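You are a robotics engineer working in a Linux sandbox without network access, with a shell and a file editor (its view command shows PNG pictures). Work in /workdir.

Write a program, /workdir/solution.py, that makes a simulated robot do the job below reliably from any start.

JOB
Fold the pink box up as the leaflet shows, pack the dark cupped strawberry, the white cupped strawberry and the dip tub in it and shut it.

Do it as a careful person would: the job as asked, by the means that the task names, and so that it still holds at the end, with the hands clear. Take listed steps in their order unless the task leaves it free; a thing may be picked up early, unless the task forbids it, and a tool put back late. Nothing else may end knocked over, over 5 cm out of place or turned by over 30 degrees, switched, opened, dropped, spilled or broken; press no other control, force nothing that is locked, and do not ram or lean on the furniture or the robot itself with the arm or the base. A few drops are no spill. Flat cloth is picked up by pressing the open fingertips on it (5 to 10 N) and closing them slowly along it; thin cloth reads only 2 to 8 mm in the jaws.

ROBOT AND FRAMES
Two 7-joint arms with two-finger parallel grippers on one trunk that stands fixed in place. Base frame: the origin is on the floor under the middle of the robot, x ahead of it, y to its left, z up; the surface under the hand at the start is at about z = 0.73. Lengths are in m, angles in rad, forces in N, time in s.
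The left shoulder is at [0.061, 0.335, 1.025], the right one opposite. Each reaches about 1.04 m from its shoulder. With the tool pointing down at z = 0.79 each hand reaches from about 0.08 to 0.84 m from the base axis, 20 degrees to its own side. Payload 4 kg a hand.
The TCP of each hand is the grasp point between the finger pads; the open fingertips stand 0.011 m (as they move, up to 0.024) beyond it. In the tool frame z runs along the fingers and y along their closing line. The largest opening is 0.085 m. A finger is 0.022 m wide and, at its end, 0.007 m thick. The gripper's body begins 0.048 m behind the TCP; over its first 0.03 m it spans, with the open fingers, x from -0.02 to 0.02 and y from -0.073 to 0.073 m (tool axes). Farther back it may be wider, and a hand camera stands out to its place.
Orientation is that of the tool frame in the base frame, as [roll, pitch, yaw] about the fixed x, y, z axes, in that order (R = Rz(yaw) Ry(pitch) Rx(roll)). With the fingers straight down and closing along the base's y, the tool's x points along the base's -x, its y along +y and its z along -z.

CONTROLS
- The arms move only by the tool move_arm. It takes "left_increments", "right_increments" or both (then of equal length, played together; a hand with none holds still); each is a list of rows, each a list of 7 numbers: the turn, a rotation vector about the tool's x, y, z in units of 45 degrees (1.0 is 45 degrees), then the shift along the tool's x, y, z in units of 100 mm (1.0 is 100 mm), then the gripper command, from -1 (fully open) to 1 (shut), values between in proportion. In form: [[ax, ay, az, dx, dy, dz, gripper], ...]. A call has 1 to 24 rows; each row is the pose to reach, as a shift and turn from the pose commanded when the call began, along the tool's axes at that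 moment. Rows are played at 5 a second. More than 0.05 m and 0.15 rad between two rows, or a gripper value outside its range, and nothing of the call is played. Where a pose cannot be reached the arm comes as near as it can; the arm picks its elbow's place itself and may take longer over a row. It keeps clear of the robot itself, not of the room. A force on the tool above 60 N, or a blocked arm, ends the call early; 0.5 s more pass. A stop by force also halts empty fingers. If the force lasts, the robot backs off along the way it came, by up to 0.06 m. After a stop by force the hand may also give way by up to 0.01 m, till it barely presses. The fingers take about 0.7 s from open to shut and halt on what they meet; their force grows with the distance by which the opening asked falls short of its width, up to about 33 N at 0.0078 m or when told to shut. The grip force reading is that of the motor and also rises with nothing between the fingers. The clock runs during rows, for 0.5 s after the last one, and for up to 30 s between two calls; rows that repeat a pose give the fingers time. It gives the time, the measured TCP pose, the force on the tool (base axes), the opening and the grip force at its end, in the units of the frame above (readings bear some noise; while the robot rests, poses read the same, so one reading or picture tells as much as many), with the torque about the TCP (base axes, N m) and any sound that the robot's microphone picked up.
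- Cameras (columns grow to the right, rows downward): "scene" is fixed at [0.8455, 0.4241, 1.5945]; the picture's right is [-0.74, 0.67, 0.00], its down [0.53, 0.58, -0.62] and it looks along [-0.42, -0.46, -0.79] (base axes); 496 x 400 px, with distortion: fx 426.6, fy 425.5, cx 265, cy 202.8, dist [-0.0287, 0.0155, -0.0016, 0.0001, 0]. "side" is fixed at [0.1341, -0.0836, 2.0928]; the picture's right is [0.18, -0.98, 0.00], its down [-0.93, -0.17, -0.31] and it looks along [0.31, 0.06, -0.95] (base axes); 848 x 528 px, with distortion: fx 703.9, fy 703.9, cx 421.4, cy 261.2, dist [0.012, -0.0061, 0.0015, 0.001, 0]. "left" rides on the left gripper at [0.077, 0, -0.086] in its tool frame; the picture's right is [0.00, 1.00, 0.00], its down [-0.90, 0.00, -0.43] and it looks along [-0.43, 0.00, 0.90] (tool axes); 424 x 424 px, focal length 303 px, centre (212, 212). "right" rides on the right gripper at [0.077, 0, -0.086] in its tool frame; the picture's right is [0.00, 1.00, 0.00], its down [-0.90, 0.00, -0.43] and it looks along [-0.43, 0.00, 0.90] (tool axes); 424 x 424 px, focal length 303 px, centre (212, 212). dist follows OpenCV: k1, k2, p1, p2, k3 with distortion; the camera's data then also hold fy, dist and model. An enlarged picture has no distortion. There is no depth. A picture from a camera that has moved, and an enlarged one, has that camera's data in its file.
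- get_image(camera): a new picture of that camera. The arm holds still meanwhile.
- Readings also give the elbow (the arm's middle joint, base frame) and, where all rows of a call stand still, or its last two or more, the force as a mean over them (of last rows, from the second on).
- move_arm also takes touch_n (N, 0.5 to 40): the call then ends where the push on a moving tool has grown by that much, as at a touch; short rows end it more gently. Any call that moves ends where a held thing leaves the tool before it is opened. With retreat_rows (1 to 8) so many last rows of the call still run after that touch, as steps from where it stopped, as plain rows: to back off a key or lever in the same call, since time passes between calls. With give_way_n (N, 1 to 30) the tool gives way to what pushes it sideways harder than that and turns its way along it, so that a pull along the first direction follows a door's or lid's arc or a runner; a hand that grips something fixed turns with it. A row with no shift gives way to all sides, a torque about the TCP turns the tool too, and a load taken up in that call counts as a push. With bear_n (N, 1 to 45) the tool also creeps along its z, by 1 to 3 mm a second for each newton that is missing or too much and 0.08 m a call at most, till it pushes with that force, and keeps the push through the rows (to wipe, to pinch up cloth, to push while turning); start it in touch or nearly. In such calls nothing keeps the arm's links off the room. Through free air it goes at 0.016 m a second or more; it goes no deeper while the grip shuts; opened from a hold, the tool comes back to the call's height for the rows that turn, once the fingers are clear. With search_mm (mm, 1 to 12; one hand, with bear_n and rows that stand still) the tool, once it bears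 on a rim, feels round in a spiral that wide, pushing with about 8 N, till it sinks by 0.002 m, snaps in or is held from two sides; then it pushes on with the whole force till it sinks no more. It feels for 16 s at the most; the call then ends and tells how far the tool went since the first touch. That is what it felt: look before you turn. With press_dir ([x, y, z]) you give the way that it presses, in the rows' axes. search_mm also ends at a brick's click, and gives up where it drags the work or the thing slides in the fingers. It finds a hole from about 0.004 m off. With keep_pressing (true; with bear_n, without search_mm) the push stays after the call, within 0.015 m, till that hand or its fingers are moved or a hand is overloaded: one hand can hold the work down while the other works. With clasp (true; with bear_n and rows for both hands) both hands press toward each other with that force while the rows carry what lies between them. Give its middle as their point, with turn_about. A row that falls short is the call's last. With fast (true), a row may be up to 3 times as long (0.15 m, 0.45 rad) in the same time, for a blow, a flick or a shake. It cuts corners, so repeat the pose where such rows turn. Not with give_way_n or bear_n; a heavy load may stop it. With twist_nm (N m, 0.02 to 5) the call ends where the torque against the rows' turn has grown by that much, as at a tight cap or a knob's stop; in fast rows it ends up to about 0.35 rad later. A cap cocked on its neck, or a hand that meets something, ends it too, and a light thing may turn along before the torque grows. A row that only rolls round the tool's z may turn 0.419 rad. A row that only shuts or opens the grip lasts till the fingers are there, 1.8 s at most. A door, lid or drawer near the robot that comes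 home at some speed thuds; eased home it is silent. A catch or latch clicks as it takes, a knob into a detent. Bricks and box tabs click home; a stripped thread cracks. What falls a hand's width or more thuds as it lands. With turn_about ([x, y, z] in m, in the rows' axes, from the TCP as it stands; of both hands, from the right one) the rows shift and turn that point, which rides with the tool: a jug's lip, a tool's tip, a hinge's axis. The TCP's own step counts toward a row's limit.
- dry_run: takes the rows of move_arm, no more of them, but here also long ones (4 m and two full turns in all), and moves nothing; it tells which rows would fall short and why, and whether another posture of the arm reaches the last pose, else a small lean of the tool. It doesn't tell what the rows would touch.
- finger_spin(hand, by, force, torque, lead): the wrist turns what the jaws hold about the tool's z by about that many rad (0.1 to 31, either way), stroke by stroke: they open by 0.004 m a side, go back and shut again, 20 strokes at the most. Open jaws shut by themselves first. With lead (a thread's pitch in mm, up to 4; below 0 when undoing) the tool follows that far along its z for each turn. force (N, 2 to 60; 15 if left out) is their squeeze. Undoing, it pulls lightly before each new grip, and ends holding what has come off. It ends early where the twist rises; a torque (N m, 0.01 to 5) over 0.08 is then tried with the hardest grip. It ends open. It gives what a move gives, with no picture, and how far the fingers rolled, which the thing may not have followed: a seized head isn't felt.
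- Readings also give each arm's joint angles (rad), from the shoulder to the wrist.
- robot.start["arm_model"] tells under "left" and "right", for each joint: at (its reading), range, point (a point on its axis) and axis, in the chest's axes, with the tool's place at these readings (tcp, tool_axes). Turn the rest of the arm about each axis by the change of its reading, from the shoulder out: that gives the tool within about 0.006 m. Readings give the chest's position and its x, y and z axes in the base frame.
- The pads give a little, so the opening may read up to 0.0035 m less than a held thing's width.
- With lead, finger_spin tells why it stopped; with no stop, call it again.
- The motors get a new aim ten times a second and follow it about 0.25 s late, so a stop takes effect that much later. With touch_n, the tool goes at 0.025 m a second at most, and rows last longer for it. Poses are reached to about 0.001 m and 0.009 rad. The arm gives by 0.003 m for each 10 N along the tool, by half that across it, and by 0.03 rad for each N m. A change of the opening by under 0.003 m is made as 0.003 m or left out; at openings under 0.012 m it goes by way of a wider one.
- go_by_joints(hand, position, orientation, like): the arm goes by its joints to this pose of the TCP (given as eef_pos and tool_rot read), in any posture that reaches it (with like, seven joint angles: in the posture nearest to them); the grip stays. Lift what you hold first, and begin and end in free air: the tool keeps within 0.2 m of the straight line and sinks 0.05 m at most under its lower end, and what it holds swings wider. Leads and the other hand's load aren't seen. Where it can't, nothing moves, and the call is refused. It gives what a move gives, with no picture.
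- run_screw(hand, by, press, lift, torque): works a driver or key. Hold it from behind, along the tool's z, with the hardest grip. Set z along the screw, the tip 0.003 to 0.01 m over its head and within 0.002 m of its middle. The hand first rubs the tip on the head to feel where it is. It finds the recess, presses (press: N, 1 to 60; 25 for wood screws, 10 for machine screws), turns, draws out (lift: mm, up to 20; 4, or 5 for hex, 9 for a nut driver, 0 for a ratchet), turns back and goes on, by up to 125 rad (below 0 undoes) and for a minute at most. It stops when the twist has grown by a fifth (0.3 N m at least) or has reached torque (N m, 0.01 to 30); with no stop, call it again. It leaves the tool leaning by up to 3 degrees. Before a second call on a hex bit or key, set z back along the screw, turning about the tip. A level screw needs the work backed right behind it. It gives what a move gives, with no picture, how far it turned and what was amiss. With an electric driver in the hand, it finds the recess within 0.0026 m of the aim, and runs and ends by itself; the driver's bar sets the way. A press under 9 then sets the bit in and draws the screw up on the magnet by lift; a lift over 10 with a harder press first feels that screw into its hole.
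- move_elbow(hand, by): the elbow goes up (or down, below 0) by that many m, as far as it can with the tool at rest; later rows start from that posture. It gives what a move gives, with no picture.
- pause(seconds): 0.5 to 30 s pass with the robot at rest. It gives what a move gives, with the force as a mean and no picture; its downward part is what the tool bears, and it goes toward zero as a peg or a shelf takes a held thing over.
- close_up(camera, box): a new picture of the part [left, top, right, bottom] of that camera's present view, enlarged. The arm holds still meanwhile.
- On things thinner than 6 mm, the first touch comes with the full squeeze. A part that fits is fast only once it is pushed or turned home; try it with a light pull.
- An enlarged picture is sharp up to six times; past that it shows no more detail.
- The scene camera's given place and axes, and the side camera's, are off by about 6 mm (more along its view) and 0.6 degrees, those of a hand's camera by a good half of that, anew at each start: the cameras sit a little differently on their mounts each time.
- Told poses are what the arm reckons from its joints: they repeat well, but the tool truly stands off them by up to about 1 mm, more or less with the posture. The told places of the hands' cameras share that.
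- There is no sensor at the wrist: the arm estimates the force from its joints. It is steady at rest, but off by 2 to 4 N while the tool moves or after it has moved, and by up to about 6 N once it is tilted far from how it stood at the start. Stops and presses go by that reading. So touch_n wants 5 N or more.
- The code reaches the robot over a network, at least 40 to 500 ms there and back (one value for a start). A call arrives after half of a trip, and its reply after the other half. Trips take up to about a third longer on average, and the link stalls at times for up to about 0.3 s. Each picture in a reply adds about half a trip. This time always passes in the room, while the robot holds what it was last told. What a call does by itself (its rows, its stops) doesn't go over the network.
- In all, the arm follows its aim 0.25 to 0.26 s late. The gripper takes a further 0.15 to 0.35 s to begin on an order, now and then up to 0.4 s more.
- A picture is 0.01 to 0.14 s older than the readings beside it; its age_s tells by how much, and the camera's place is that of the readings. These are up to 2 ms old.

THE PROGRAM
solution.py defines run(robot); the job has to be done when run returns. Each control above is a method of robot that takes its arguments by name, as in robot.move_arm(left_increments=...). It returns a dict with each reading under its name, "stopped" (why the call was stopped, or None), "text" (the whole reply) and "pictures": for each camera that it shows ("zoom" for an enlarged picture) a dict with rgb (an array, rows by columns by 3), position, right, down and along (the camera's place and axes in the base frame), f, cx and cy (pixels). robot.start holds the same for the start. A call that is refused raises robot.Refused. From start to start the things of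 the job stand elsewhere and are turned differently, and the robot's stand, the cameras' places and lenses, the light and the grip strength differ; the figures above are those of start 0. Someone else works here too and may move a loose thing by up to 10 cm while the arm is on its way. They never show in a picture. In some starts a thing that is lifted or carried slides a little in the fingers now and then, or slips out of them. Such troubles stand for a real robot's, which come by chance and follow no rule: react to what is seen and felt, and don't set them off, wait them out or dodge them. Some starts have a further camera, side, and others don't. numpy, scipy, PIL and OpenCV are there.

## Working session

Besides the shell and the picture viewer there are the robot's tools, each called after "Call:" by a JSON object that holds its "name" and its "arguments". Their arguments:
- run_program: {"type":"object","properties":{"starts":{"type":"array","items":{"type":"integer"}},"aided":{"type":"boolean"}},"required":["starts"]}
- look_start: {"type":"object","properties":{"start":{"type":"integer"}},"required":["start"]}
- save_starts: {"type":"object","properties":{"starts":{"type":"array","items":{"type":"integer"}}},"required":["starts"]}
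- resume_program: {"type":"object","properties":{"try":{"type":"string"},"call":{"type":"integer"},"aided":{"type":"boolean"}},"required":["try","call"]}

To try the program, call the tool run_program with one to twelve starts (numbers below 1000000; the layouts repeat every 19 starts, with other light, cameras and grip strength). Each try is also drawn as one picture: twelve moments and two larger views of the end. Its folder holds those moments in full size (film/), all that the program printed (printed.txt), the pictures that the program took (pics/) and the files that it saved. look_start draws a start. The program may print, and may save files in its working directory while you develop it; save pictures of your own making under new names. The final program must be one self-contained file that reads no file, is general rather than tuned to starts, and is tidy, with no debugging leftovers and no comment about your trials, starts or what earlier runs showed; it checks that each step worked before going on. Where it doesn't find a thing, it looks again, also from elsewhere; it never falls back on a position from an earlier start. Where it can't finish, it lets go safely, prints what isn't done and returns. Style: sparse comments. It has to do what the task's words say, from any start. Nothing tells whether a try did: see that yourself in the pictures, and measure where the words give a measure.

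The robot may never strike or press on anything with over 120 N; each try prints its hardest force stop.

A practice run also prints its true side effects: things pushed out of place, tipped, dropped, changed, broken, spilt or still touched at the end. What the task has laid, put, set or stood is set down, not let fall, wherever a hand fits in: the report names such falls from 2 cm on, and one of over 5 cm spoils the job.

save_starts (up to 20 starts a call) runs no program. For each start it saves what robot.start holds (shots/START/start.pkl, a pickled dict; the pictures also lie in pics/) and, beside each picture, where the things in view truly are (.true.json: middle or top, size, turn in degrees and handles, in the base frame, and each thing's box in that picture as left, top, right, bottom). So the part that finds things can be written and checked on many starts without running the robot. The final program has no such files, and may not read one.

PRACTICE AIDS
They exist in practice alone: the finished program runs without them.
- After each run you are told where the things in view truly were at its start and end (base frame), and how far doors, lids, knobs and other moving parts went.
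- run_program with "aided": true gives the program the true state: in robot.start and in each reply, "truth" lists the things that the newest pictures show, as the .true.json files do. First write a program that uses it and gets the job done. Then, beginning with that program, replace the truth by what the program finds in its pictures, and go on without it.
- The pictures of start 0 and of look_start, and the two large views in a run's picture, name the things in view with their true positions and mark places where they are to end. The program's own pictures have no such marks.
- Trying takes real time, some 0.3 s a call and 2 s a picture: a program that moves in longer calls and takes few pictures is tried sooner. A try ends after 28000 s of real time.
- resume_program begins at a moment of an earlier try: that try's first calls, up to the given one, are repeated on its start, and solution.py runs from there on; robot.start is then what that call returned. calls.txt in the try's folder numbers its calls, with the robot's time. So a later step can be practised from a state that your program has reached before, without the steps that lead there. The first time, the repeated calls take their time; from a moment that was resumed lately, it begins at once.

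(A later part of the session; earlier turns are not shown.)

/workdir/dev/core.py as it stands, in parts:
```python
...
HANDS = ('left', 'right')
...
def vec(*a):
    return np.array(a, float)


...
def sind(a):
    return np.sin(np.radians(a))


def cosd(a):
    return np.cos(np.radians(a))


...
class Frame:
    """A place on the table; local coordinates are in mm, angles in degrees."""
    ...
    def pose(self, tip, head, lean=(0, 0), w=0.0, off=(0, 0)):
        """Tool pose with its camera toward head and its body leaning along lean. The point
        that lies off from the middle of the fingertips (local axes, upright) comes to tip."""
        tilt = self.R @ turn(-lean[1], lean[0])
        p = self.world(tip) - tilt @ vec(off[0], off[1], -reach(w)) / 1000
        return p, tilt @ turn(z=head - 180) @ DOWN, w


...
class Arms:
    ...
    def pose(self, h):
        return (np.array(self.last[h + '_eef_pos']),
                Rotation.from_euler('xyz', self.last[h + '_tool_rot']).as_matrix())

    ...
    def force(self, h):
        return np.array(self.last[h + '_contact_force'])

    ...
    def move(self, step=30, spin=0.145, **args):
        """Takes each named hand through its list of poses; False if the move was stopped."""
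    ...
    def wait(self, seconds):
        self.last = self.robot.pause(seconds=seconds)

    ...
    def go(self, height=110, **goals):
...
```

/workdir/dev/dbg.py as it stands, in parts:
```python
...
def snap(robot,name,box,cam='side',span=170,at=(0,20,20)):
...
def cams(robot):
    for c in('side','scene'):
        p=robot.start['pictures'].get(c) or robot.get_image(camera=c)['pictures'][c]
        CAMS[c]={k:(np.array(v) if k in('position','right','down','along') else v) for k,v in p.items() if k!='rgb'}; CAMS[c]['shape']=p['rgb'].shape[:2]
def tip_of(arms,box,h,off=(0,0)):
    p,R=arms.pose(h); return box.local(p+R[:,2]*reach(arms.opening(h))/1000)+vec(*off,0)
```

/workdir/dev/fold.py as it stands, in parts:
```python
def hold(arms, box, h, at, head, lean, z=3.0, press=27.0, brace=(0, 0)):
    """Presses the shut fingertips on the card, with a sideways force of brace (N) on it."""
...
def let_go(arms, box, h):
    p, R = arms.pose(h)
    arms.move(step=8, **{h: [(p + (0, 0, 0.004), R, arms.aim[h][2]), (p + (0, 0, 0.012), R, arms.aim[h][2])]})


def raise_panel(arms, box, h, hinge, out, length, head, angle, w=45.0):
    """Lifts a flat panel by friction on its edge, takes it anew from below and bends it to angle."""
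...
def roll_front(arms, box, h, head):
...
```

```bash
cd /workdir && ls && ls dev runs | head -100
```

```text
__pycache__
dev
pics
runs
shots
solution.py
start0
view
dev:
b.sh
core.py
dbg.py
fold.py
lib0.py
mont.py
vis.py
x.py

runs:
002_start0
003_start0
004_start0
005_start0
006_start0
007_start0
008_start0
009_start0
010_start0
011_start0
012_start0
013_start0
014_start0
015_start0
016_start0
017_start0
018_start0
019_start0
020_start0
021_start0
022_start0
023_start0
024_start0
025_start0
026_start0
027_start0
028_start0
029_start0
030_start0
031_start0
032_start0
033_start0
034_start0
035_start0
036_start0
```

```bash
cd /workdir && cat dev/core.py dev/fold.py dev/dbg.py dev/x.py dev/b.sh dev/mont.py dev/vis.py
```

```text
import numpy as np
import cv2
from scipy.spatial.transform import Rotation

TABLE = 0.730
HANDS = ('left', 'right')
SHOULDER = {'left': np.array([0.061, 0.335, 1.025]), 'right': np.array([0.061, -0.335, 1.025])}
DOWN = np.diag([-1.0, 1.0, -1.0])


def vec(*a):
    return np.array(a, float)


def turn(x=0.0, y=0.0, z=0.0):
    return Rotation.from_rotvec([x, y, z], degrees=True).as_matrix()


def sind(a):
    return np.sin(np.radians(a))


def cosd(a):
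    return np.cos(np.radians(a))


def reach(w):
    """How far the fingertips stand beyond the TCP at opening w (mm)."""
    return np.sqrt(57.15 ** 2 - (w / 2 - 5.3) ** 2) - 32.9


class Frame:
    """A place on the table; local coordinates are in mm, angles in degrees."""

    def __init__(self, x, y, yaw):
        self.x, self.y, self.yaw = x, y, yaw
        self.o, self.R = vec(x, y, TABLE), turn(z=yaw)

    def world(self, p):
        return self.o + np.asarray(p, float) @ self.R.T / 1000

    def local(self, p):
        return (np.asarray(p, float) - self.o) @ self.R * 1000

    def pose(self, tip, head, lean=(0, 0), w=0.0, off=(0, 0)):
        """Tool pose with its camera toward head and its body leaning along lean. The point
        that lies off from the middle of the fingertips (local axes, upright) comes to tip."""
        tilt = self.R @ turn(-lean[1], lean[0])
        p = self.world(tip) - tilt @ vec(off[0], off[1], -reach(w)) / 1000
        return p, tilt @ turn(z=head - 180) @ DOWN, w


def in_reach(h, pose):
    """The pose, leaned about its fingertips toward the shoulder as far as the arm's length asks."""
    p, R, w = pose
    tip = p + R[:, 2] * reach(w) / 1000
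    for _ in range(25):
        arm = p - R[:, 2] * 0.31 - SHOULDER[h]
        if np.linalg.norm(arm) < 0.705:
            break
        R = turn(*vec(arm[1], -arm[0], 0) / np.hypot(*arm[:2])) @ R
        p = tip - R[:, 2] * reach(w) / 1000
    return p, R, w


class Arms:
    def __init__(self, robot):
        self.robot, self.last = robot, robot.start
        self.aim = {h: (*self.pose(h), self.opening(h)) for h in HANDS}

    def pose(self, h):
        return (np.array(self.last[h + '_eef_pos']),
                Rotation.from_euler('xyz', self.last[h + '_tool_rot']).as_matrix())

    def opening(self, h):
        return self.last[h + '_opening'] * 1000

    def force(self, h):
        return np.array(self.last[h + '_contact_force'])

    def rows(self, h, way, step, spin):
        p, R, w = self.aim[h]
        out = []
        for p1, R1, w1 in way:
            rv = Rotation.from_matrix(R.T @ R1).as_rotvec()
            n = int(np.ceil(max(np.linalg.norm(p1 - p) * 1000 / step, np.linalg.norm(rv) / spin, 1) - 1e-6))
            out += [(p + (p1 - p) * t, R @ Rotation.from_rotvec(rv * t).as_matrix(), w + (w1 - w) * t)
                    for t in np.arange(1, n + 1) / n]
            p, R, w = p1, R1, w1
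        return out

    def move(self, step=30, spin=0.145, **args):
        """Takes each named hand through its list of poses; False if the move was stopped."""
        ways = {h: self.rows(h, args.pop(h), step, spin) for h in HANDS if h in args}
        n = max(map(len, ways.values()))
        for i in range(0, n, 24):
            part = {h: (way + way[-1:] * n)[i:min(i + 24, n)] for h, way in ways.items()}
            for h, way in part.items():
                p0, R0, _ = self.aim[h]
                args[h + '_increments'] = [
                    np.r_[Rotation.from_matrix(R0.T @ R).as_rotvec(degrees=True) / 45, R0.T @ (p - p0) * 10,
                          np.clip(1 - 2 * w / 85, -1, 1)].tolist() for p, R, w in way]
            self.last = self.robot.move_arm(**args)
            self.note()
            for h, way in part.items():
                astray = np.linalg.norm(self.pose(h)[0] - way[-1][0]) > 0.008 + 0.001 * np.linalg.norm(self.force(h))
                if astray and not self.last['stopped']: print('astray', h, (self.pose(h)[0] - way[-1][0]) * 1000, self.last['text']); raise SystemExit
                self.aim[h] = (*self.pose(h), way[-1][2]) if self.last['stopped'] or astray else way[-1]
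            if self.last['stopped']:
                return False
        return True

    def wait(self, seconds):
        self.last = self.robot.pause(seconds=seconds)

    def note(self):
        pass

    def heading(self, h, R):
        """The camera's heading, counted on the wrist's free range."""
        head = np.degrees(np.arctan2(R[1, 0] + R[0, 1], R[0, 0] - R[1, 1]))
        low = 145 if h == 'left' else 170
        return (head - low) % 360 + low

    def route(self, h, goal, height):
        """Poses that lead up to a height, across (turning the free way round) and down to goal."""
        p0, R0, w0 = self.aim[h]
        p1, R1, w1 = goal
        h0, h1 = self.heading(h, R0), self.heading(h, R1)
        tilt0, tilt1 = (Rotation.from_matrix(R @ DOWN.T @ turn(z=180 - a)).as_rotvec() for R, a in ((R0, h0), (R1, h1)))
        a, b = (vec(p[0], p[1], max(p[2], TABLE + height / 1000)) for p in (p0, p1))
        n = int(max(abs(h1 - h0) / 8, np.linalg.norm(b - a) / 0.045, np.linalg.norm(tilt1 - tilt0) / 0.1)) + 1
        way = [(a, R0, w0)] if a[2] > p0[2] + 0.002 else []
        for t in np.arange(1, n + 1) / n:
            R = Rotation.from_rotvec(tilt0 + (tilt1 - tilt0) * t).as_matrix() @ turn(z=h0 + (h1 - h0) * t - 180) @ DOWN
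            way.append((a + (b - a) * t, R, w1))
        return way + [goal, goal]

    def go(self, height=110, **goals):
        done = self.move(step=48, **{h: self.route(h, g, height) for h, g in goals.items()})
        for h in goals:
            if np.linalg.norm(self.pose(h)[0] - self.aim[h][0]) > 0.0018:
                print('trim', h, (self.pose(h)[0] - self.aim[h][0]) * 1000)
                self.wait(0.5)
                self.aim[h] = (self.pose(h)[0], *self.aim[h][1:])
        return done


def hold(arms, box, h, at, head, lean, z=3.0, press=27.0, brace=(0, 0)):
    """Presses the shut fingertips on the card, with a sideways force of brace (N) on it."""
    z += 9 * sind(np.hypot(*lean))
    tip = vec(at[0], at[1], z)
    arms.go(**{h: box.pose(tip + (0, 0, 12), head, lean)})
    back = box.local(SHOULDER[h])[:2] - tip[:2]
    shift = vec(*back / np.linalg.norm(back) * 0.2 * press, -press)
    arms.move(step=6, **{h: [box.pose(tip, head, lean), box.pose(tip + shift, head, lean)]})
    shift[:2] += np.clip(((box.R.T @ arms.force(h))[:2] + brace) * 0.5, -5, 5)
    arms.move(**{h: [box.pose(tip + shift, head, lean)] * 2})
    print('hold', box.R.T @ arms.force(h), tip_of(arms, box, h))


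def let_go(arms, box, h):
    p, R = arms.pose(h)
    arms.move(step=8, **{h: [(p + (0, 0, 0.004), R, arms.aim[h][2]), (p + (0, 0, 0.012), R, arms.aim[h][2])]})


def raise_panel(arms, box, h, hinge, out, length, head, angle, w=45.0):
    """Lifts a flat panel by friction on its edge, takes it anew from below and bends it to angle."""
    hinge, out = vec(*hinge), vec(*out)

    def pad(r, z):
        return box.pose((*(hinge + out * r), z), head, out * 4.7, w, out * w / 2)

    arms.go(**{h: pad(length + 5, 12)})
    low, r = -1.3, length - 6.5
    arms.move(step=4, **{h: [pad(length + 4, low + 0.6), pad(length + 1, low), pad(r + 2, low), pad(r, low), pad(r, low)]})
    push = (box.R.T @ arms.force(h))[:2] @ out
    edge = (tip_of(arms, box, h)[:2] - hinge) @ out + w / 2
    print('edge', round(edge, 1), box.R.T @ arms.force(h), tip_of(arms, box, h))
    r -= np.clip((8.5 - push) * 0.6, -2, 3)
    arms.move(**{h: [pad(r, low)] + [pad(r * cosd(a), low + r * sind(a)) for a in np.r_[3:30:3, 30:56:5]]})
    depth = 11
    way = [pad(length * cosd(30) + 2, length * sind(50)), pad(length + 3, length * sind(35)), pad(length + 3, 2)]
    way += [pad(length * cosd(a) + 1.5 * sind(a), max(2, length * sind(a) + 1.5 - depth)) for a in range(18, 91, 8)]
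    r = length - depth
    over = [pad(r * cosd(a) + 1.5 * sind(a), r * sind(a) + 1.5 - 1.5 * cosd(a)) for a in np.linspace(90, angle, 8)[1:]]
    arms.move(step=12, **{h: way + over})
    arms.wait(5)
    print('bent', box.R.T @ arms.force(h), tip_of(arms, box, h))
    snap(arms.robot, 'over%d' % arms.last['time'], box)
    arms.move(**{h: over[-2::-2] + [pad(10, r + 2), pad(14, length + 12)]})


def turn_ear(arms, box, h, su, sv, head, angle=158):
    """Sweeps the shut fingers round an ear's upright hinge."""
    def at(a, z=10, r=40.0):
        along, normal = vec(-su * sind(a), sv * cosd(a)), vec(su * cosd(a), sv * sind(a))
        half = 7 * abs(normal[0]) + 11 * abs(normal[1])
        tip = vec(su * 92.5, sv * 73.2) + along * r + normal * (half + 1.5)
        return in_reach(h, box.pose((*tip, z), head, normal * np.interp(a, (70, 110), (0, 12))))

    arms.go(**{h: at(-75, 60)})
    assert arms.move(touch_n=10, **{h: [at(-75)]})
    arms.move(step=16, **{h: [at(a) for a in np.linspace(-55, angle, 18)]})
    arms.wait(3)
    arms.move(step=16, **{h: [at(a) for a in np.linspace(angle, 75, 5)[1:]] + [at(75, 62)]})


def nudge_side(arms, box, h, su, v, head):
    def at(u, z):
        return in_reach(h, box.pose((su * u, v, z), head))

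    arms.go(70, **{h: at(116, 60)})
    arms.move(step=10, **{h: [at(116, 34), at(101, 34), at(96, 34), at(96, 34), at(96, 34), at(110, 36), at(112, 62)]})


def raise_front(arms, box, h, head, u=0.0):
    out, length, low = vec(0, -1), 103.5, -1.3

    def pad(r, z, tilt, w=82.0):
        return box.pose((u, -76.5 - r, z + 7 * sind(tilt) - 0.6), head, out * tilt, w, out * w / 2)

    def arc(top, overlap, tilt, push=5.0):
        way = [pad(edge + 4, low + 0.6, tilt), pad(edge + 1, low, tilt), pad(edge - push, low, tilt)]
        for a in np.r_[0:15:2, 15:top + 1:4]:
            r = edge - push * np.interp(a, (40, 85), (1, 0))
            way.append(pad(r * cosd(a), low + max(0, r * sind(a) - overlap), tilt, np.interp(a, (50, 85), (82, 45))))
        return way

    arms.go(**{h: pad(length + 4, 20, 3.5)})
    arms.move(step=5, **{h: [pad(length + 3, low + 0.6, 3.5), pad(length + 1, low, 3.5)] + [pad(length - 5, low, 3.5)] * 2})
    edge = -76.5 - tip_of(arms, box, h)[1] + 41
    print('edge', edge, box.R.T @ arms.force(h), tip_of(arms, box, h))
    arms.move(step=8, **{h: arc(35, 0, 3.5)[2:] + [pad(edge + 4, 45, 6), pad(edge + 4, 12, 6)]})
    snap(arms.robot, 'f1', box, 'scene')
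    arms.move(step=8, **{h: arc(47, 1, 6)})
    snap(arms.robot, 'f2', box, 'scene')
    arms.move(step=16, **{h: [pad(edge * cosd(35) + 6, 66, 8), pad(edge + 4, 35, 8), pad(edge + 4, 10, 8)]})
    snap(arms.robot, 'f3', box, 'scene')
    way = arc(91, 10, 8)
    arms.move(step=10, **{h: way})
    snap(arms.robot, 'f4', box, 'scene')
    arms.wait(2)
    arms.move(step=16, **{h: [pad(r, z, 8, 45) for r, z in ((30, 92), (60, 88), (90, 88))]})
    snap(arms.robot, 'f5', box, 'scene')


def roll_front(arms, box, h, head):
    def at(v, z, w=0.0):
        return box.pose((0, v, z), head, w=w, off=(0, w / 2))

    def show(n):
        snap(arms.robot, n, box, 'scene')
        print(box.R.T @ arms.force(h), tip_of(arms, box, h), round(arms.opening(h), 1), arms.last[h + '_gripper_force'])

    arms.move(step=16, **{h: [at(-179, 90), at(-179, 52)]})
    way = [at(-85 - 103.5 * cosd(a), max(52, 103.5 * sind(a) - 19)) for a in range(35, 91, 5)]
    way += [at(-85 + 45 * sind(a), 56 + 29 * cosd(a)) for a in range(10, 91, 10)]
    arms.move(step=16, **{h: way})
    show('g0')
    arms.move(step=3, **{h: [at(-40, 56, 48)]})
    show('g1')
    arms.move(step=4, **{h: [at(-41, 42, 48), at(-43, 32, 44)]})
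    show('g2')
    arms.move(step=2, **{h: [at(-47, 25, 35), at(-52, 24, 28)]})
    show('g3')
    arms.move(step=1.5, **{h: [at(-60, 28, 18)]})
    show('g4')
    arms.move(step=1.5, **{h: [at(-70, 30, 6)]})
    show('g5')
    arms.move(**{h: [at(-73, 30, 0)]})
    show('g6')
    arms.move(**{h: [at(-58, 30, 30)]})
    arms.move(**{h: [at(-58, 90, 30)]})
    show('g7')

import pickle
from PIL import Image
np.set_printoptions(precision=1, suppress=True, linewidth=170)
KNOWN=('stops so far','time','left','right','chest')
def _note(self):
    for l in self.last['text'].split('\n'):
        if not l.startswith(KNOWN): print('   >>',self.last['time'],l[:200])
Arms.note=_note
PIV={'pink box back wall':(0,76.5),'pink box front wall':(0,-76.5),'pink box left side':(-91.5,0),'pink box right side':(91.5,0)}
def true_box(truth,prev=None):
    A=[];Bq=[]
    th={t['name']:t for t in truth}
    for n,q in PIV.items():
        if n in th: A.append(q); Bq.append(th[n]['pivot'][:2])
    if 'pink box' in th: A.append((0,0)); Bq.append(th['pink box']['centre'][:2])
    ax=[np.degrees(np.arctan2(th[n]['axis'][1],th[n]['axis'][0])) for n in('pink box back wall','pink box lid','pink box lid flap') if n in th]
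    for n,q in (('pink box lid',125.8),('pink box lid flap',269)):
        if n in th and abs(th[n]['pivot'][2]-0.7315)<0.002: A.append((0,q)); Bq.append(th[n]['pivot'][:2])
    if len(A)<2: print('no truth'); return prev
    A=np.array(A)/1000;Bq=np.array(Bq); a=A-A.mean(0); b=Bq-Bq.mean(0)
    yaw=np.arctan2((a[:,0]*b[:,1]-a[:,1]*b[:,0]).sum(),(a*b).sum())
    c=Bq.mean(0)-turn(z=np.degrees(yaw))[:2,:2]@A.mean(0)
    return Frame(c[0],c[1],np.degrees(yaw))
def snap(robot,name,box,cam='side',span=170,at=(0,20,20)):
    p=robot.start['pictures'].get(cam) if 'side' in robot.start['pictures'] else None
    c=CAMS[cam]; q=box.world(at)-c['position']; z=q@c['along']; x=c['f']*(q@c['right'])/z+c['cx']; y=c['f']*(q@c['down'])/z+c['cy']; s=c['f']*span/1000/z
    H,W=c['shape']
    r=robot.close_up(camera=cam,box=[int(max(0,x-s*1.3)),int(max(0,y-s*.8)),int(min(W,x+s*1.3)),int(min(H,y+s*.8))])
    Image.fromarray(r['pictures']['zoom']['rgb']).save(name+'.png')
    if 'truth' not in r: return box
    nb=true_box(r['truth'],box)
    print(name,' '.join(f"{''.join(w[0] for w in t['name'][9:].split())}={t['now']:.0f}" for t in sorted(r['truth'],key=lambda t:t['name']) if abs(t.get('now',0))>1.5),'box',box.local(nb.o)[:2],round(nb.yaw-box.yaw,1),[t['tilt'] for t in r['truth'] if t['name']=='pink box'])
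    global TRUTH; TRUTH=r['truth']
    return nb
CAMS={}
def cams(robot):
    for c in('side','scene'):
        p=robot.start['pictures'].get(c) or robot.get_image(camera=c)['pictures'][c]
        CAMS[c]={k:(np.array(v) if k in('position','right','down','along') else v) for k,v in p.items() if k!='rgb'}; CAMS[c]['shape']=p['rgb'].shape[:2]
def tip_of(arms,box,h,off=(0,0)):
    p,R=arms.pose(h); return box.local(p+R[:,2]*reach(arms.opening(h))/1000)+vec(*off,0)

def run(robot):
    cams(robot)
    arms=Arms(robot); box=snap(robot,'c',Frame(0.4912,0.044,12),'scene'); h='right'; head=360
    def A(w, z=4.5, lean=0, v=-78):
        return box.pose((0, v, z), head, (0,lean), w=w, off=(0, -w / 2))
    def show(n):
        snap(arms.robot, n, box, 'scene')
        print(box.R.T @ arms.force(h), tip_of(arms, box, h), arms.opening(h), arms.last[h + '_gripper_force'])
    arms.aim[h]=A(8,3.5)
    arms.move(right=[(*A(9,3.5)[:2],0)]); show('shut')
    arms.move(right=[(*A(9,3.5)[:2],8)]); show('ease')
    arms.move(right=[(*A(9,3.5)[:2],20)]); show('open')
    arms.move(step=10,right=[(*A(9,70)[:2],20)])
    arms.go(70,right=box.pose((0,-72,62),head))
    for z in (46,38):
        arms.move(step=4,right=[box.pose((0,-72,z),head)]); show('p%d'%z)
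    arms.move(step=8,right=[box.pose((0,-72,70),head)]); show('up')
    arms.go(right=box.pose((0,-200,150),head))
    p,R=arms.pose('left'); arms.aim['left']=(p+(-0.0055,0.005,-0.022),R,0)
    let_go(arms,box,'left')
    arms.go(left=box.pose((-50,250,200),90))
    snap(robot,'z1',box,'scene',120); snap(robot,'z2',box,'side',120)
cd /workdir; cat dev/core.py dev/fold.py dev/dbg.py dev/x.py > solution.py; python3 -m py_compile solution.py; date +%T
import sys, numpy as np, cv2, glob
from PIL import Image
# usage: mont.py run cols width names...
run=sorted(glob.glob('/workdir/runs/'+(sys.argv[1] if sys.argv[1]!='-' else '')+'*'))[-1]; cols=int(sys.argv[2]); W=int(sys.argv[3])
fs=[]
for n in sys.argv[4:]: fs+=sorted(glob.glob(f'{run}/{n}.png'))
ims=[]
for f in fs:
    im=np.array(Image.open(f).convert('RGB')); im=cv2.resize(im,(W,int(im.shape[0]*W/im.shape[1])),interpolation=cv2.INTER_AREA).copy()
    cv2.putText(im,f.split('/')[-1][:-4],(4,16),0,0.55,(255,255,0),2); ims.append(im)
H=max(i.shape[0] for i in ims); ims=[np.pad(i,((0,H-i.shape[0]),(0,0),(0,0))) for i in ims]
while len(ims)%cols: ims.append(ims[0]*0)
Image.fromarray(np.vstack([np.hstack(ims[r:r+cols]) for r in range(0,len(ims),cols)])).save('/workdir/view/m.png'); print(run,len(fs))
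import numpy as np, cv2, pickle
from PIL import Image
def project(cam,P):
    P=np.asarray(P,float); d=P-np.array(cam['position'])
    z=d@np.array(cam['along']); x=d@np.array(cam['right'])/z; y=d@np.array(cam['down'])/z
    if cam.get('dist') is not None:
        k1,k2,p1,p2,k3=cam['dist']; r=x*x+y*y; s=1+r*(k1+r*(k2+r*k3))
        x,y=x*s+2*p1*x*y+p2*(r+2*x*x), y*s+p1*(r+2*y*y)+2*p2*x*y
    return np.stack([cam['f']*x+cam['cx'],cam.get('fy',cam['f'])*y+cam['cy']],-1)
def rect(cam,c,yaw,z,ur,vr,res):
    u,v=np.meshgrid(np.arange(ur[0],ur[1],res),np.arange(vr[0],vr[1],res),indexing='ij')
    cs,sn=np.cos(yaw),np.sin(yaw)
    P=np.stack([c[0]+cs*u-sn*v,c[1]+sn*u+cs*v,0*u+z],-1)
    q=project(cam,P).astype(np.float32)-0.5
    return cv2.remap(cam['rgb'],q[...,0],q[...,1],cv2.INTER_CUBIC)
```

```bash
cd /workdir
tail -5 runs/036_start0/calls.txt; ls runs/036_start0; ls start0/pics; cat start0/pics/000_scene.true.json 2>/dev/null | head -50
```

```text
128 224.3 s move_arm
129 226.9 s move_arm
130 228.0 s pause
131 228.1 s close_up
132 228.3 s close_up
c.png
calls.txt
ease.png
film
film.png
open.png
p38.png
p46.png
pics
printed.txt
shut.png
solution.py
up.png
z1.png
z2.png
000_left.json
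000_left.png
000_right.json
000_right.png
000_scene.json
000_scene.png
000_side.json
000_side.png
```

View /workdir/start0/pics/000_scene.png

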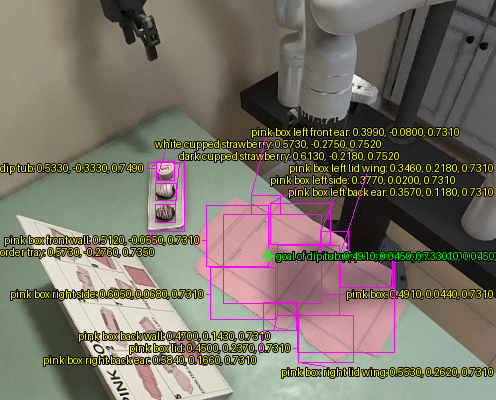

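View /workdir/runs/036_start0/z1.png

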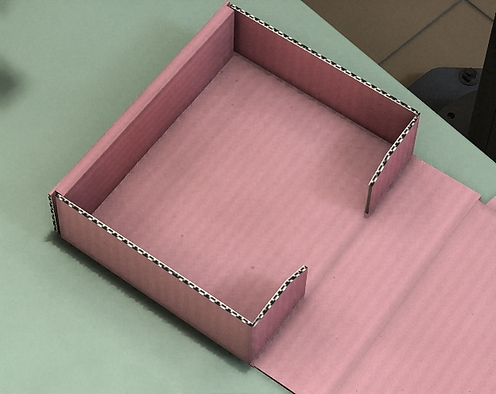

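```bash
cd /workdir && python3 - <<'E'
import re
s=open('dev/fold.py').read()
i=s.index('def roll_front')
s=s[:i]+'''def roll_front(arms, box, h, head):
    def inner(v, z, w=0.0):
        return box.pose((0, v, z), head, w=w, off=(0, w / 2))

    def outer(w, z=3.5):
        return box.pose((0, -78, z), head, w=w, off=(0, -w / 2))

    arms.move(step=16, **{h: [inner(-179, 90), inner(-179, 52)]})
    way = [inner(-85 - 103.5 * cosd(a), max(52, 103.5 * sind(a) - 19)) for a in range(35, 91, 5)]
    way += [inner(-85 + 45 * sind(a), 56 + 29 * cosd(a)) for a in range(10, 91, 10)]
    arms.move(step=16, **{h: way})
    arms.move(step=3, **{h: [inner(-40, 56, 48)]})
    arms.move(step=4, **{h: [inner(-41, 42, 48), inner(-43, 32, 44), inner(-45, 24, 40), inner(-47, 13, 38), inner(-48, 3.5, 36)]})
    arms.move(step=1.5, **{h: [outer(28), outer(18), outer(8)]})
    arms.move(**{h: [(*outer(9)[:2], 0)]})
    arms.move(**{h: [(*outer(9)[:2], 8)]})
    arms.move(**{h: [(*outer(9)[:2], 20)]})
    arms.move(step=10, **{h: [(*outer(9, 70)[:2], 20)]})
    arms.go(70, **{h: box.pose((0, -72, 62), head)})
    arms.move(step=4, **{h: [box.pose((0, -72, 38), head)]})
    arms.move(step=8, **{h: [box.pose((0, -72, 70), head)]})
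'''
open('dev/fold.py','w').write(s)
E
cat > dev/x.py <<'E'

def run(robot):
    cams(robot)
    arms=Arms(robot); box=snap(robot,'c',Frame(0.489,0.043,11.4),'scene')
    def S(n): return snap(robot,n,box,'scene',170,(0,150,20))
    arms.go(left=box.pose((0,330,150),90))
    hold(arms,box,'right',(15,155),270,(0,-22)); box=S('h1')
    raise_panel(arms,box,'left',(-87,230),(-1,0),41.5,90,168); box=S('w1')
    raise_panel(arms,box,'left',(87,230),(1,0),41.5,90,168); box=S('w2')
    arms.go(left=box.pose((45,330,120),360))
    let_go(arms,box,'right')
    hold(arms,box,'right',(-35,185),270,(-10,-22)); box=S('h2')
    raise_panel(arms,box,'left',(45,269),(0,1),40,360,178); box=S('fl')
    let_go(arms,box,'right')
    arms.go(right=box.pose((0,-200,150),360),left=box.pose((0,330,150),360)); S('z')
E
sh dev/b.sh
```

```text
01:11:46
```

Call:
{"name": "resume_program", "arguments": {"try": "036_start0", "call": 132, "aided": true}}

```text
start 0: the program ran to its end; ended at 285 s after 27 calls; force stops 0; side effects: none; picture: runs/037_start0/film.png
truly, at the start (base frame, m): pink box middle [0.491, 0.044, 0.731], turned 12.0 degrees; dark cupped strawberry middle [0.613, -0.218, 0.752], turned 55.0 degrees; pink box inside top [0.491, 0.045, 0.733], turned 12.0 degrees; white cupped strawberry middle [0.573, -0.275, 0.752], turned 55.0 degrees; dip tub middle [0.533, -0.333, 0.749], turned -35.0 degrees; pink box back wall middle [0.47, 0.143, 0.731], turned to -0.0 degrees (shut 90.0, open 0.0); pink box left back ear middle [0.357, 0.118, 0.731], turned to 0.0 degrees (shut 90.0, open 0.0); pink box left side middle [0.377, 0.02, 0.731], turned to -0.0 degrees (shut 90.0, open 0.0); pink box lid middle [0.45, 0.237, 0.731], turned to 0.0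 degrees (shut 90.0, open 0.0); pink box right back ear middle [0.584, 0.166, 0.731], turned to 0.0 degrees (shut 90.0, open 0.0); pink box left lid wing middle [0.346, 0.218, 0.731], turned to 0.0 degrees (shut 90.0, open 0.0); pink box right side middle [0.605, 0.068, 0.731], turned to 0.0 degrees (shut 90.0, open 0.0); pink box front wall middle [0.512, -0.055, 0.731], turned to -0.0 degrees (shut 90.0, open 0.0); order tray middle [0.573, -0.276, 0.735], turned -35.0 degrees; pink box left front ear middle [0.399, -0.08, 0.731], turned to -0.0 degrees (shut 90.0, open 0.0); pink box right lid wing middle [0.553, 0.262, 0.731], turned to 0.0 degrees (shut 90.0, open 0.0)
truly, at the end (base frame, m): pink box middle [0.488, 0.041, 0.732], turned 12.0 degrees; dark cupped strawberry middle [0.613, -0.218, 0.752], turned 55.0 degrees; pink box inside top [0.488, 0.043, 0.733], turned 12.0 degrees; white cupped strawberry middle [0.573, -0.275, 0.752], turned 55.0 degrees; dip tub middle [0.533, -0.333, 0.749], turned -35.0 degrees; pink box lid middle [0.447, 0.234, 0.731], turned to 0.0 degrees (shut 90.0, open 0.0); pink box back wall middle [0.467, 0.14, 0.732], turned to -0.0 degrees (shut 90.0, open 0.0); pink box right back ear middle [0.535, 0.126, 0.755], turned to 89.9 degrees (shut 90.0, open 0.0); pink box right lid wing middle [0.549, 0.259, 0.732], turned to 0.6 degrees (shut 90.0, open 0.0); pink box left back ear middle [0.41, 0.1, 0.756], turned to 88.7 degrees (shut 90.0, open 0.0); pink box left lid wing middle [0.343, 0.215, 0.732], turned to 1.0 degrees (shut 90.0, open 0.0); pink box lid flap middle [0.428, 0.324, 0.732], turned to 0.0 degrees (shut 90.0, open 0.0); pink box right side middle [0.577, 0.06, 0.756], turned to 91.4 degrees (shut 90.0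, open 0.0); pink box left side middle [0.398, 0.022, 0.756], turned to 89.7 degrees (shut 90.0, open 0.0); pink box inner wall middle [0.503, -0.027, 0.756], turned to 89.2 degrees (shut 90.0, open 0.0); pink box wall top middle [0.503, -0.03, 0.781], turned to 89.9 degrees (shut 90.0, open 0.0)
truly, parts that move: pink box back wall turns from 90 (shut) to 0 (open) degrees: -0 at the start, -0.1 to 0.3 on the way, -0 at the end; pink box left back ear turns from 90 (shut) to 0 (open) degrees: 0 at the start, 0 to 88.8 on the way, 88.7 at the end; pink box left side turns from 90 (shut) to 0 (open) degrees: -0 at the start, -0 to 89.8 on the way, 89.7 at the end; pink box lid turns from 90 (shut) to 0 (open) degrees: 0 at the start, -0.3 to 0.2 on the way, 0 at the end; pink box right back ear turns from 90 (shut) to 0 (open) degrees: 0 at the start, 0 to 90 on the way, 89.9 at the end; pink box left lid wing turns from 90 (shut) to 0 (open) degrees: 0 at the start, 0 to 1.1 on the way, 1 at the end; pink box right side turns from 90 (shut) to 0 (open) degrees: 0 at the start, 0 to 91.5 on the way, 91.4 at the end; pink box front wall turns from 90 (shut) to 0 (open) degrees: -0 at the start, -0 to 90.5 on the way, 89.4 at the end
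c fw=89 iw=89 lbe=89 ls=90 rfe=90 rs=92 wt=90 box [-0.1 -0.2] -0.0 [0]
trim right [-2.2  0.5  1.9]
hold [ 0.8  1.  31.1] [ 14.7 155.    5.6]
h1 iw=89 lbe=89 ls=90 rbe=90 rs=92 wt=90 box [ 0. -0.] 0.0 [0]
edge 39.9 [-10.4  -0.5   3.1] [-104.4  230.3    0.9]
   >> 245.8 stopped in row 4 (left hand): the held thing left the tool; the commanded pose is now the measured one
bent [-1.  -1.5  0.8] [-34.6 229.9  11. ]
over256 iw=89 lbe=89 ls=90 rbe=90 rs=91 wt=90 box [-1.1 -0. ] -0.9 [0]
w1 iw=89 lbe=89 ls=90 rbe=90 rs=91 wt=90 box [-1.1 -0. ] -0.9 [0]
edge 38.4 [ 4.  -0.8  2.5] [102.9 230.5   1.8]
bent [ 0.7 -0.1 -1.1] [ 34.8 230.   10.2]
over277 iw=89 lbe=89 ls=90 rbe=90 rs=91 wt=90 box [-0.8 -1.1] 1.7 [0]
w2 iw=89 lbe=89 ls=90 rbe=90 rs=91 wt=90 box [-0.8 -1.1] 1.7 [0]
astray right [ 5.5  5.5 26.8] time: 285.3
left_eef_pos: [0.4621, 0.3738, 0.8732]
left_tool_rot: [3.138, 0.0, 0.213]
left_contact_force: [1.9, -2.2, -0.3]
left_wrist_torque: [0.45, 0.39, 0.1]
left_opening: 0.0
left_gripper_force: 26.9
left_joint angles: [-0.684, 0.606, -0.841, 1.885, 0.564, 0.906, -0.644]
left_elbow: [0.2381, 0.485, 1.3741]
right_eef_pos: [0.4796, 0.1942, 0.7971]
right_tool_rot: [-3.089, 0.431, -1.349]
right_contact_force: [0.3, 2.7, -0.9]
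right_wrist_torque: [-0.22, -0.01, -0.1]
right_opening: 0.0
right_gripper_force: 23.1
right_joint angles: [0.834, 0.941, 0.185, 1.311, -0.749, 0.768, -1.587]
right_elbow: [0.293, -0.0821, 1.272]
right joints allow a turn about the tool's z of: [1.571, -5.76]
chest position: [0.0001, 0.0, 1.0247]
chest axes: [[1.0, 0.0, 0.0], [0.0, 1.0, 0.0], [0.0, 0.0, 1.0]]
```

```bash
cd /workdir
python3 - <<'E'
s=open('dev/core.py').read()
a=s.index("            for h, way in part.items():\n                astray")
b=s.index("        return True\n")
s=s[:a]+'''            short = [h for h, way in part.items()
                     if np.linalg.norm(self.pose(h)[0] - way[-1][0]) > 0.008 + 0.001 * np.linalg.norm(self.force(h))]
            if short and not self.last['stopped']: print('astray', short, self.last['text']); raise SystemExit
            self.aim.update({h: way[-1] for h, way in part.items()})
            if self.last['stopped'] or short:
                pressing = {h: [self.aim[h]] * 2 for h in self.pressing if h not in ways}
                self.aim = {h: (*self.pose(h), self.aim[h][2]) for h in HANDS}
                if pressing:
                    self.move(step=10, **pressing)
                return False
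'''+s[b:]
s=s.replace("        self.robot, self.last = robot, robot.start\n","        self.robot, self.last, self.pressing = robot, robot.start, set()\n")
open('dev/core.py','w').write(s)
s=open('dev/fold.py').read()
s=s.replace("    print('hold',","    arms.pressing.add(h)\n    print('hold',")
s=s.replace("def let_go(arms, box, h):\n","def let_go(arms, box, h):\n    arms.pressing.discard(h)\n")
a=s.index('def raise_panel'); b=s.index('def turn_ear')
s=s[:a]+'''def raise_panel(arms, box, h, hinge, out, length, head, angle, push=9.0):
    """Lifts a flat panel by friction on its edge, takes it anew from below and bends it to angle."""
    hinge, out = vec(*hinge), vec(*out)

    def pad(r, z, w=45.0):
        return box.pose((*(hinge + out * r), z), head, out * 4.5, w, out * w / 2)

    arms.go(**{h: pad(length + 5, 12, 75)})
    low = -1.3
    arms.move(step=4, **{h: [pad(length + 4, low + 0.6, 75), pad(length + 1, low, 75)] + [pad(length - 4, low, 75)] * 2})
    edge = (tip_of(arms, box, h)[:2] - hinge) @ out + 37.5
    print('edge', round(edge, 1), box.R.T @ arms.force(h), tip_of(arms, box, h))
    way = [pad(edge - push / 2, low, 75), pad(edge - push, low, 75)]
    for a in np.r_[0:30:3, 30:56:5]:
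        r = edge - push * np.interp(a, (20, 50), (1, 0.5))
        way.append(pad(r * cosd(a), low + r * sind(a), 75))
    arms.move(**{h: way})
    print('lifted', box.R.T @ arms.force(h), tip_of(arms, box, h))
    snap(arms.robot, 'lift%d' % arms.last['time'], box, 'scene', 120, (*hinge, 20))
    depth = 11
    way = [pad(length * cosd(30) + 2, length * sind(50), 70), pad(length + 3, length * sind(35), 62), pad(length + 3, 2, 55)]
    way += [pad(length * cosd(a) + 1.5 * sind(a), max(2, length * sind(a) + 1.5 - depth)) for a in range(18, 91, 8)]
    r = length - depth
    over = [pad(r * cosd(a) + 1.5 * sind(a), r * sind(a) + 1.5 - 1.5 * cosd(a)) for a in np.linspace(90, angle, 8)[1:]]
    arms.move(step=12, **{h: way + over})
    arms.wait(5)
    print('bent', box.R.T @ arms.force(h), tip_of(arms, box, h))
    snap(arms.robot, 'over%d' % arms.last['time'], box, 'scene', 120, (*hinge, 20))
    arms.move(**{h: over[-2::-2] + [pad(10, r + 2), pad(14, length + 12)]})


'''+s[b:]
open('dev/fold.py','w').write(s)
E
cat > dev/x.py <<'E'

def run(robot):
    cams(robot)
    arms=Arms(robot); box=snap(robot,'c',Frame(0.489,0.043,11.4),'scene')
    def S(n): return snap(robot,n,box,'scene',170,(0,150,20))
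    arms.go(left=box.pose((0,330,150),90))
    hold(arms,box,'right',(15,160),270,(0,-22),press=38); box=S('h1')
    raise_panel(arms,box,'left',(-87,225),(-1,0),41.5,90,168,10); box=S('w1')
    raise_panel(arms,box,'left',(87,225),(1,0),41.5,90,168,10); box=S('w2')
    arms.go(left=box.pose((45,330,120),360))
    let_go(arms,box,'right')
    hold(arms,box,'right',(-25,190),270,(-10,-22),press=38); box=S('h2')
    raise_panel(arms,box,'left',(40,269),(0,1),40,360,178,12); box=S('fl')
    let_go(arms,box,'right')
    arms.go(right=box.pose((0,-200,150),360),left=box.pose((0,330,150),360)); S('z')
E
sh dev/b.sh
```

```text
01:15:32
```

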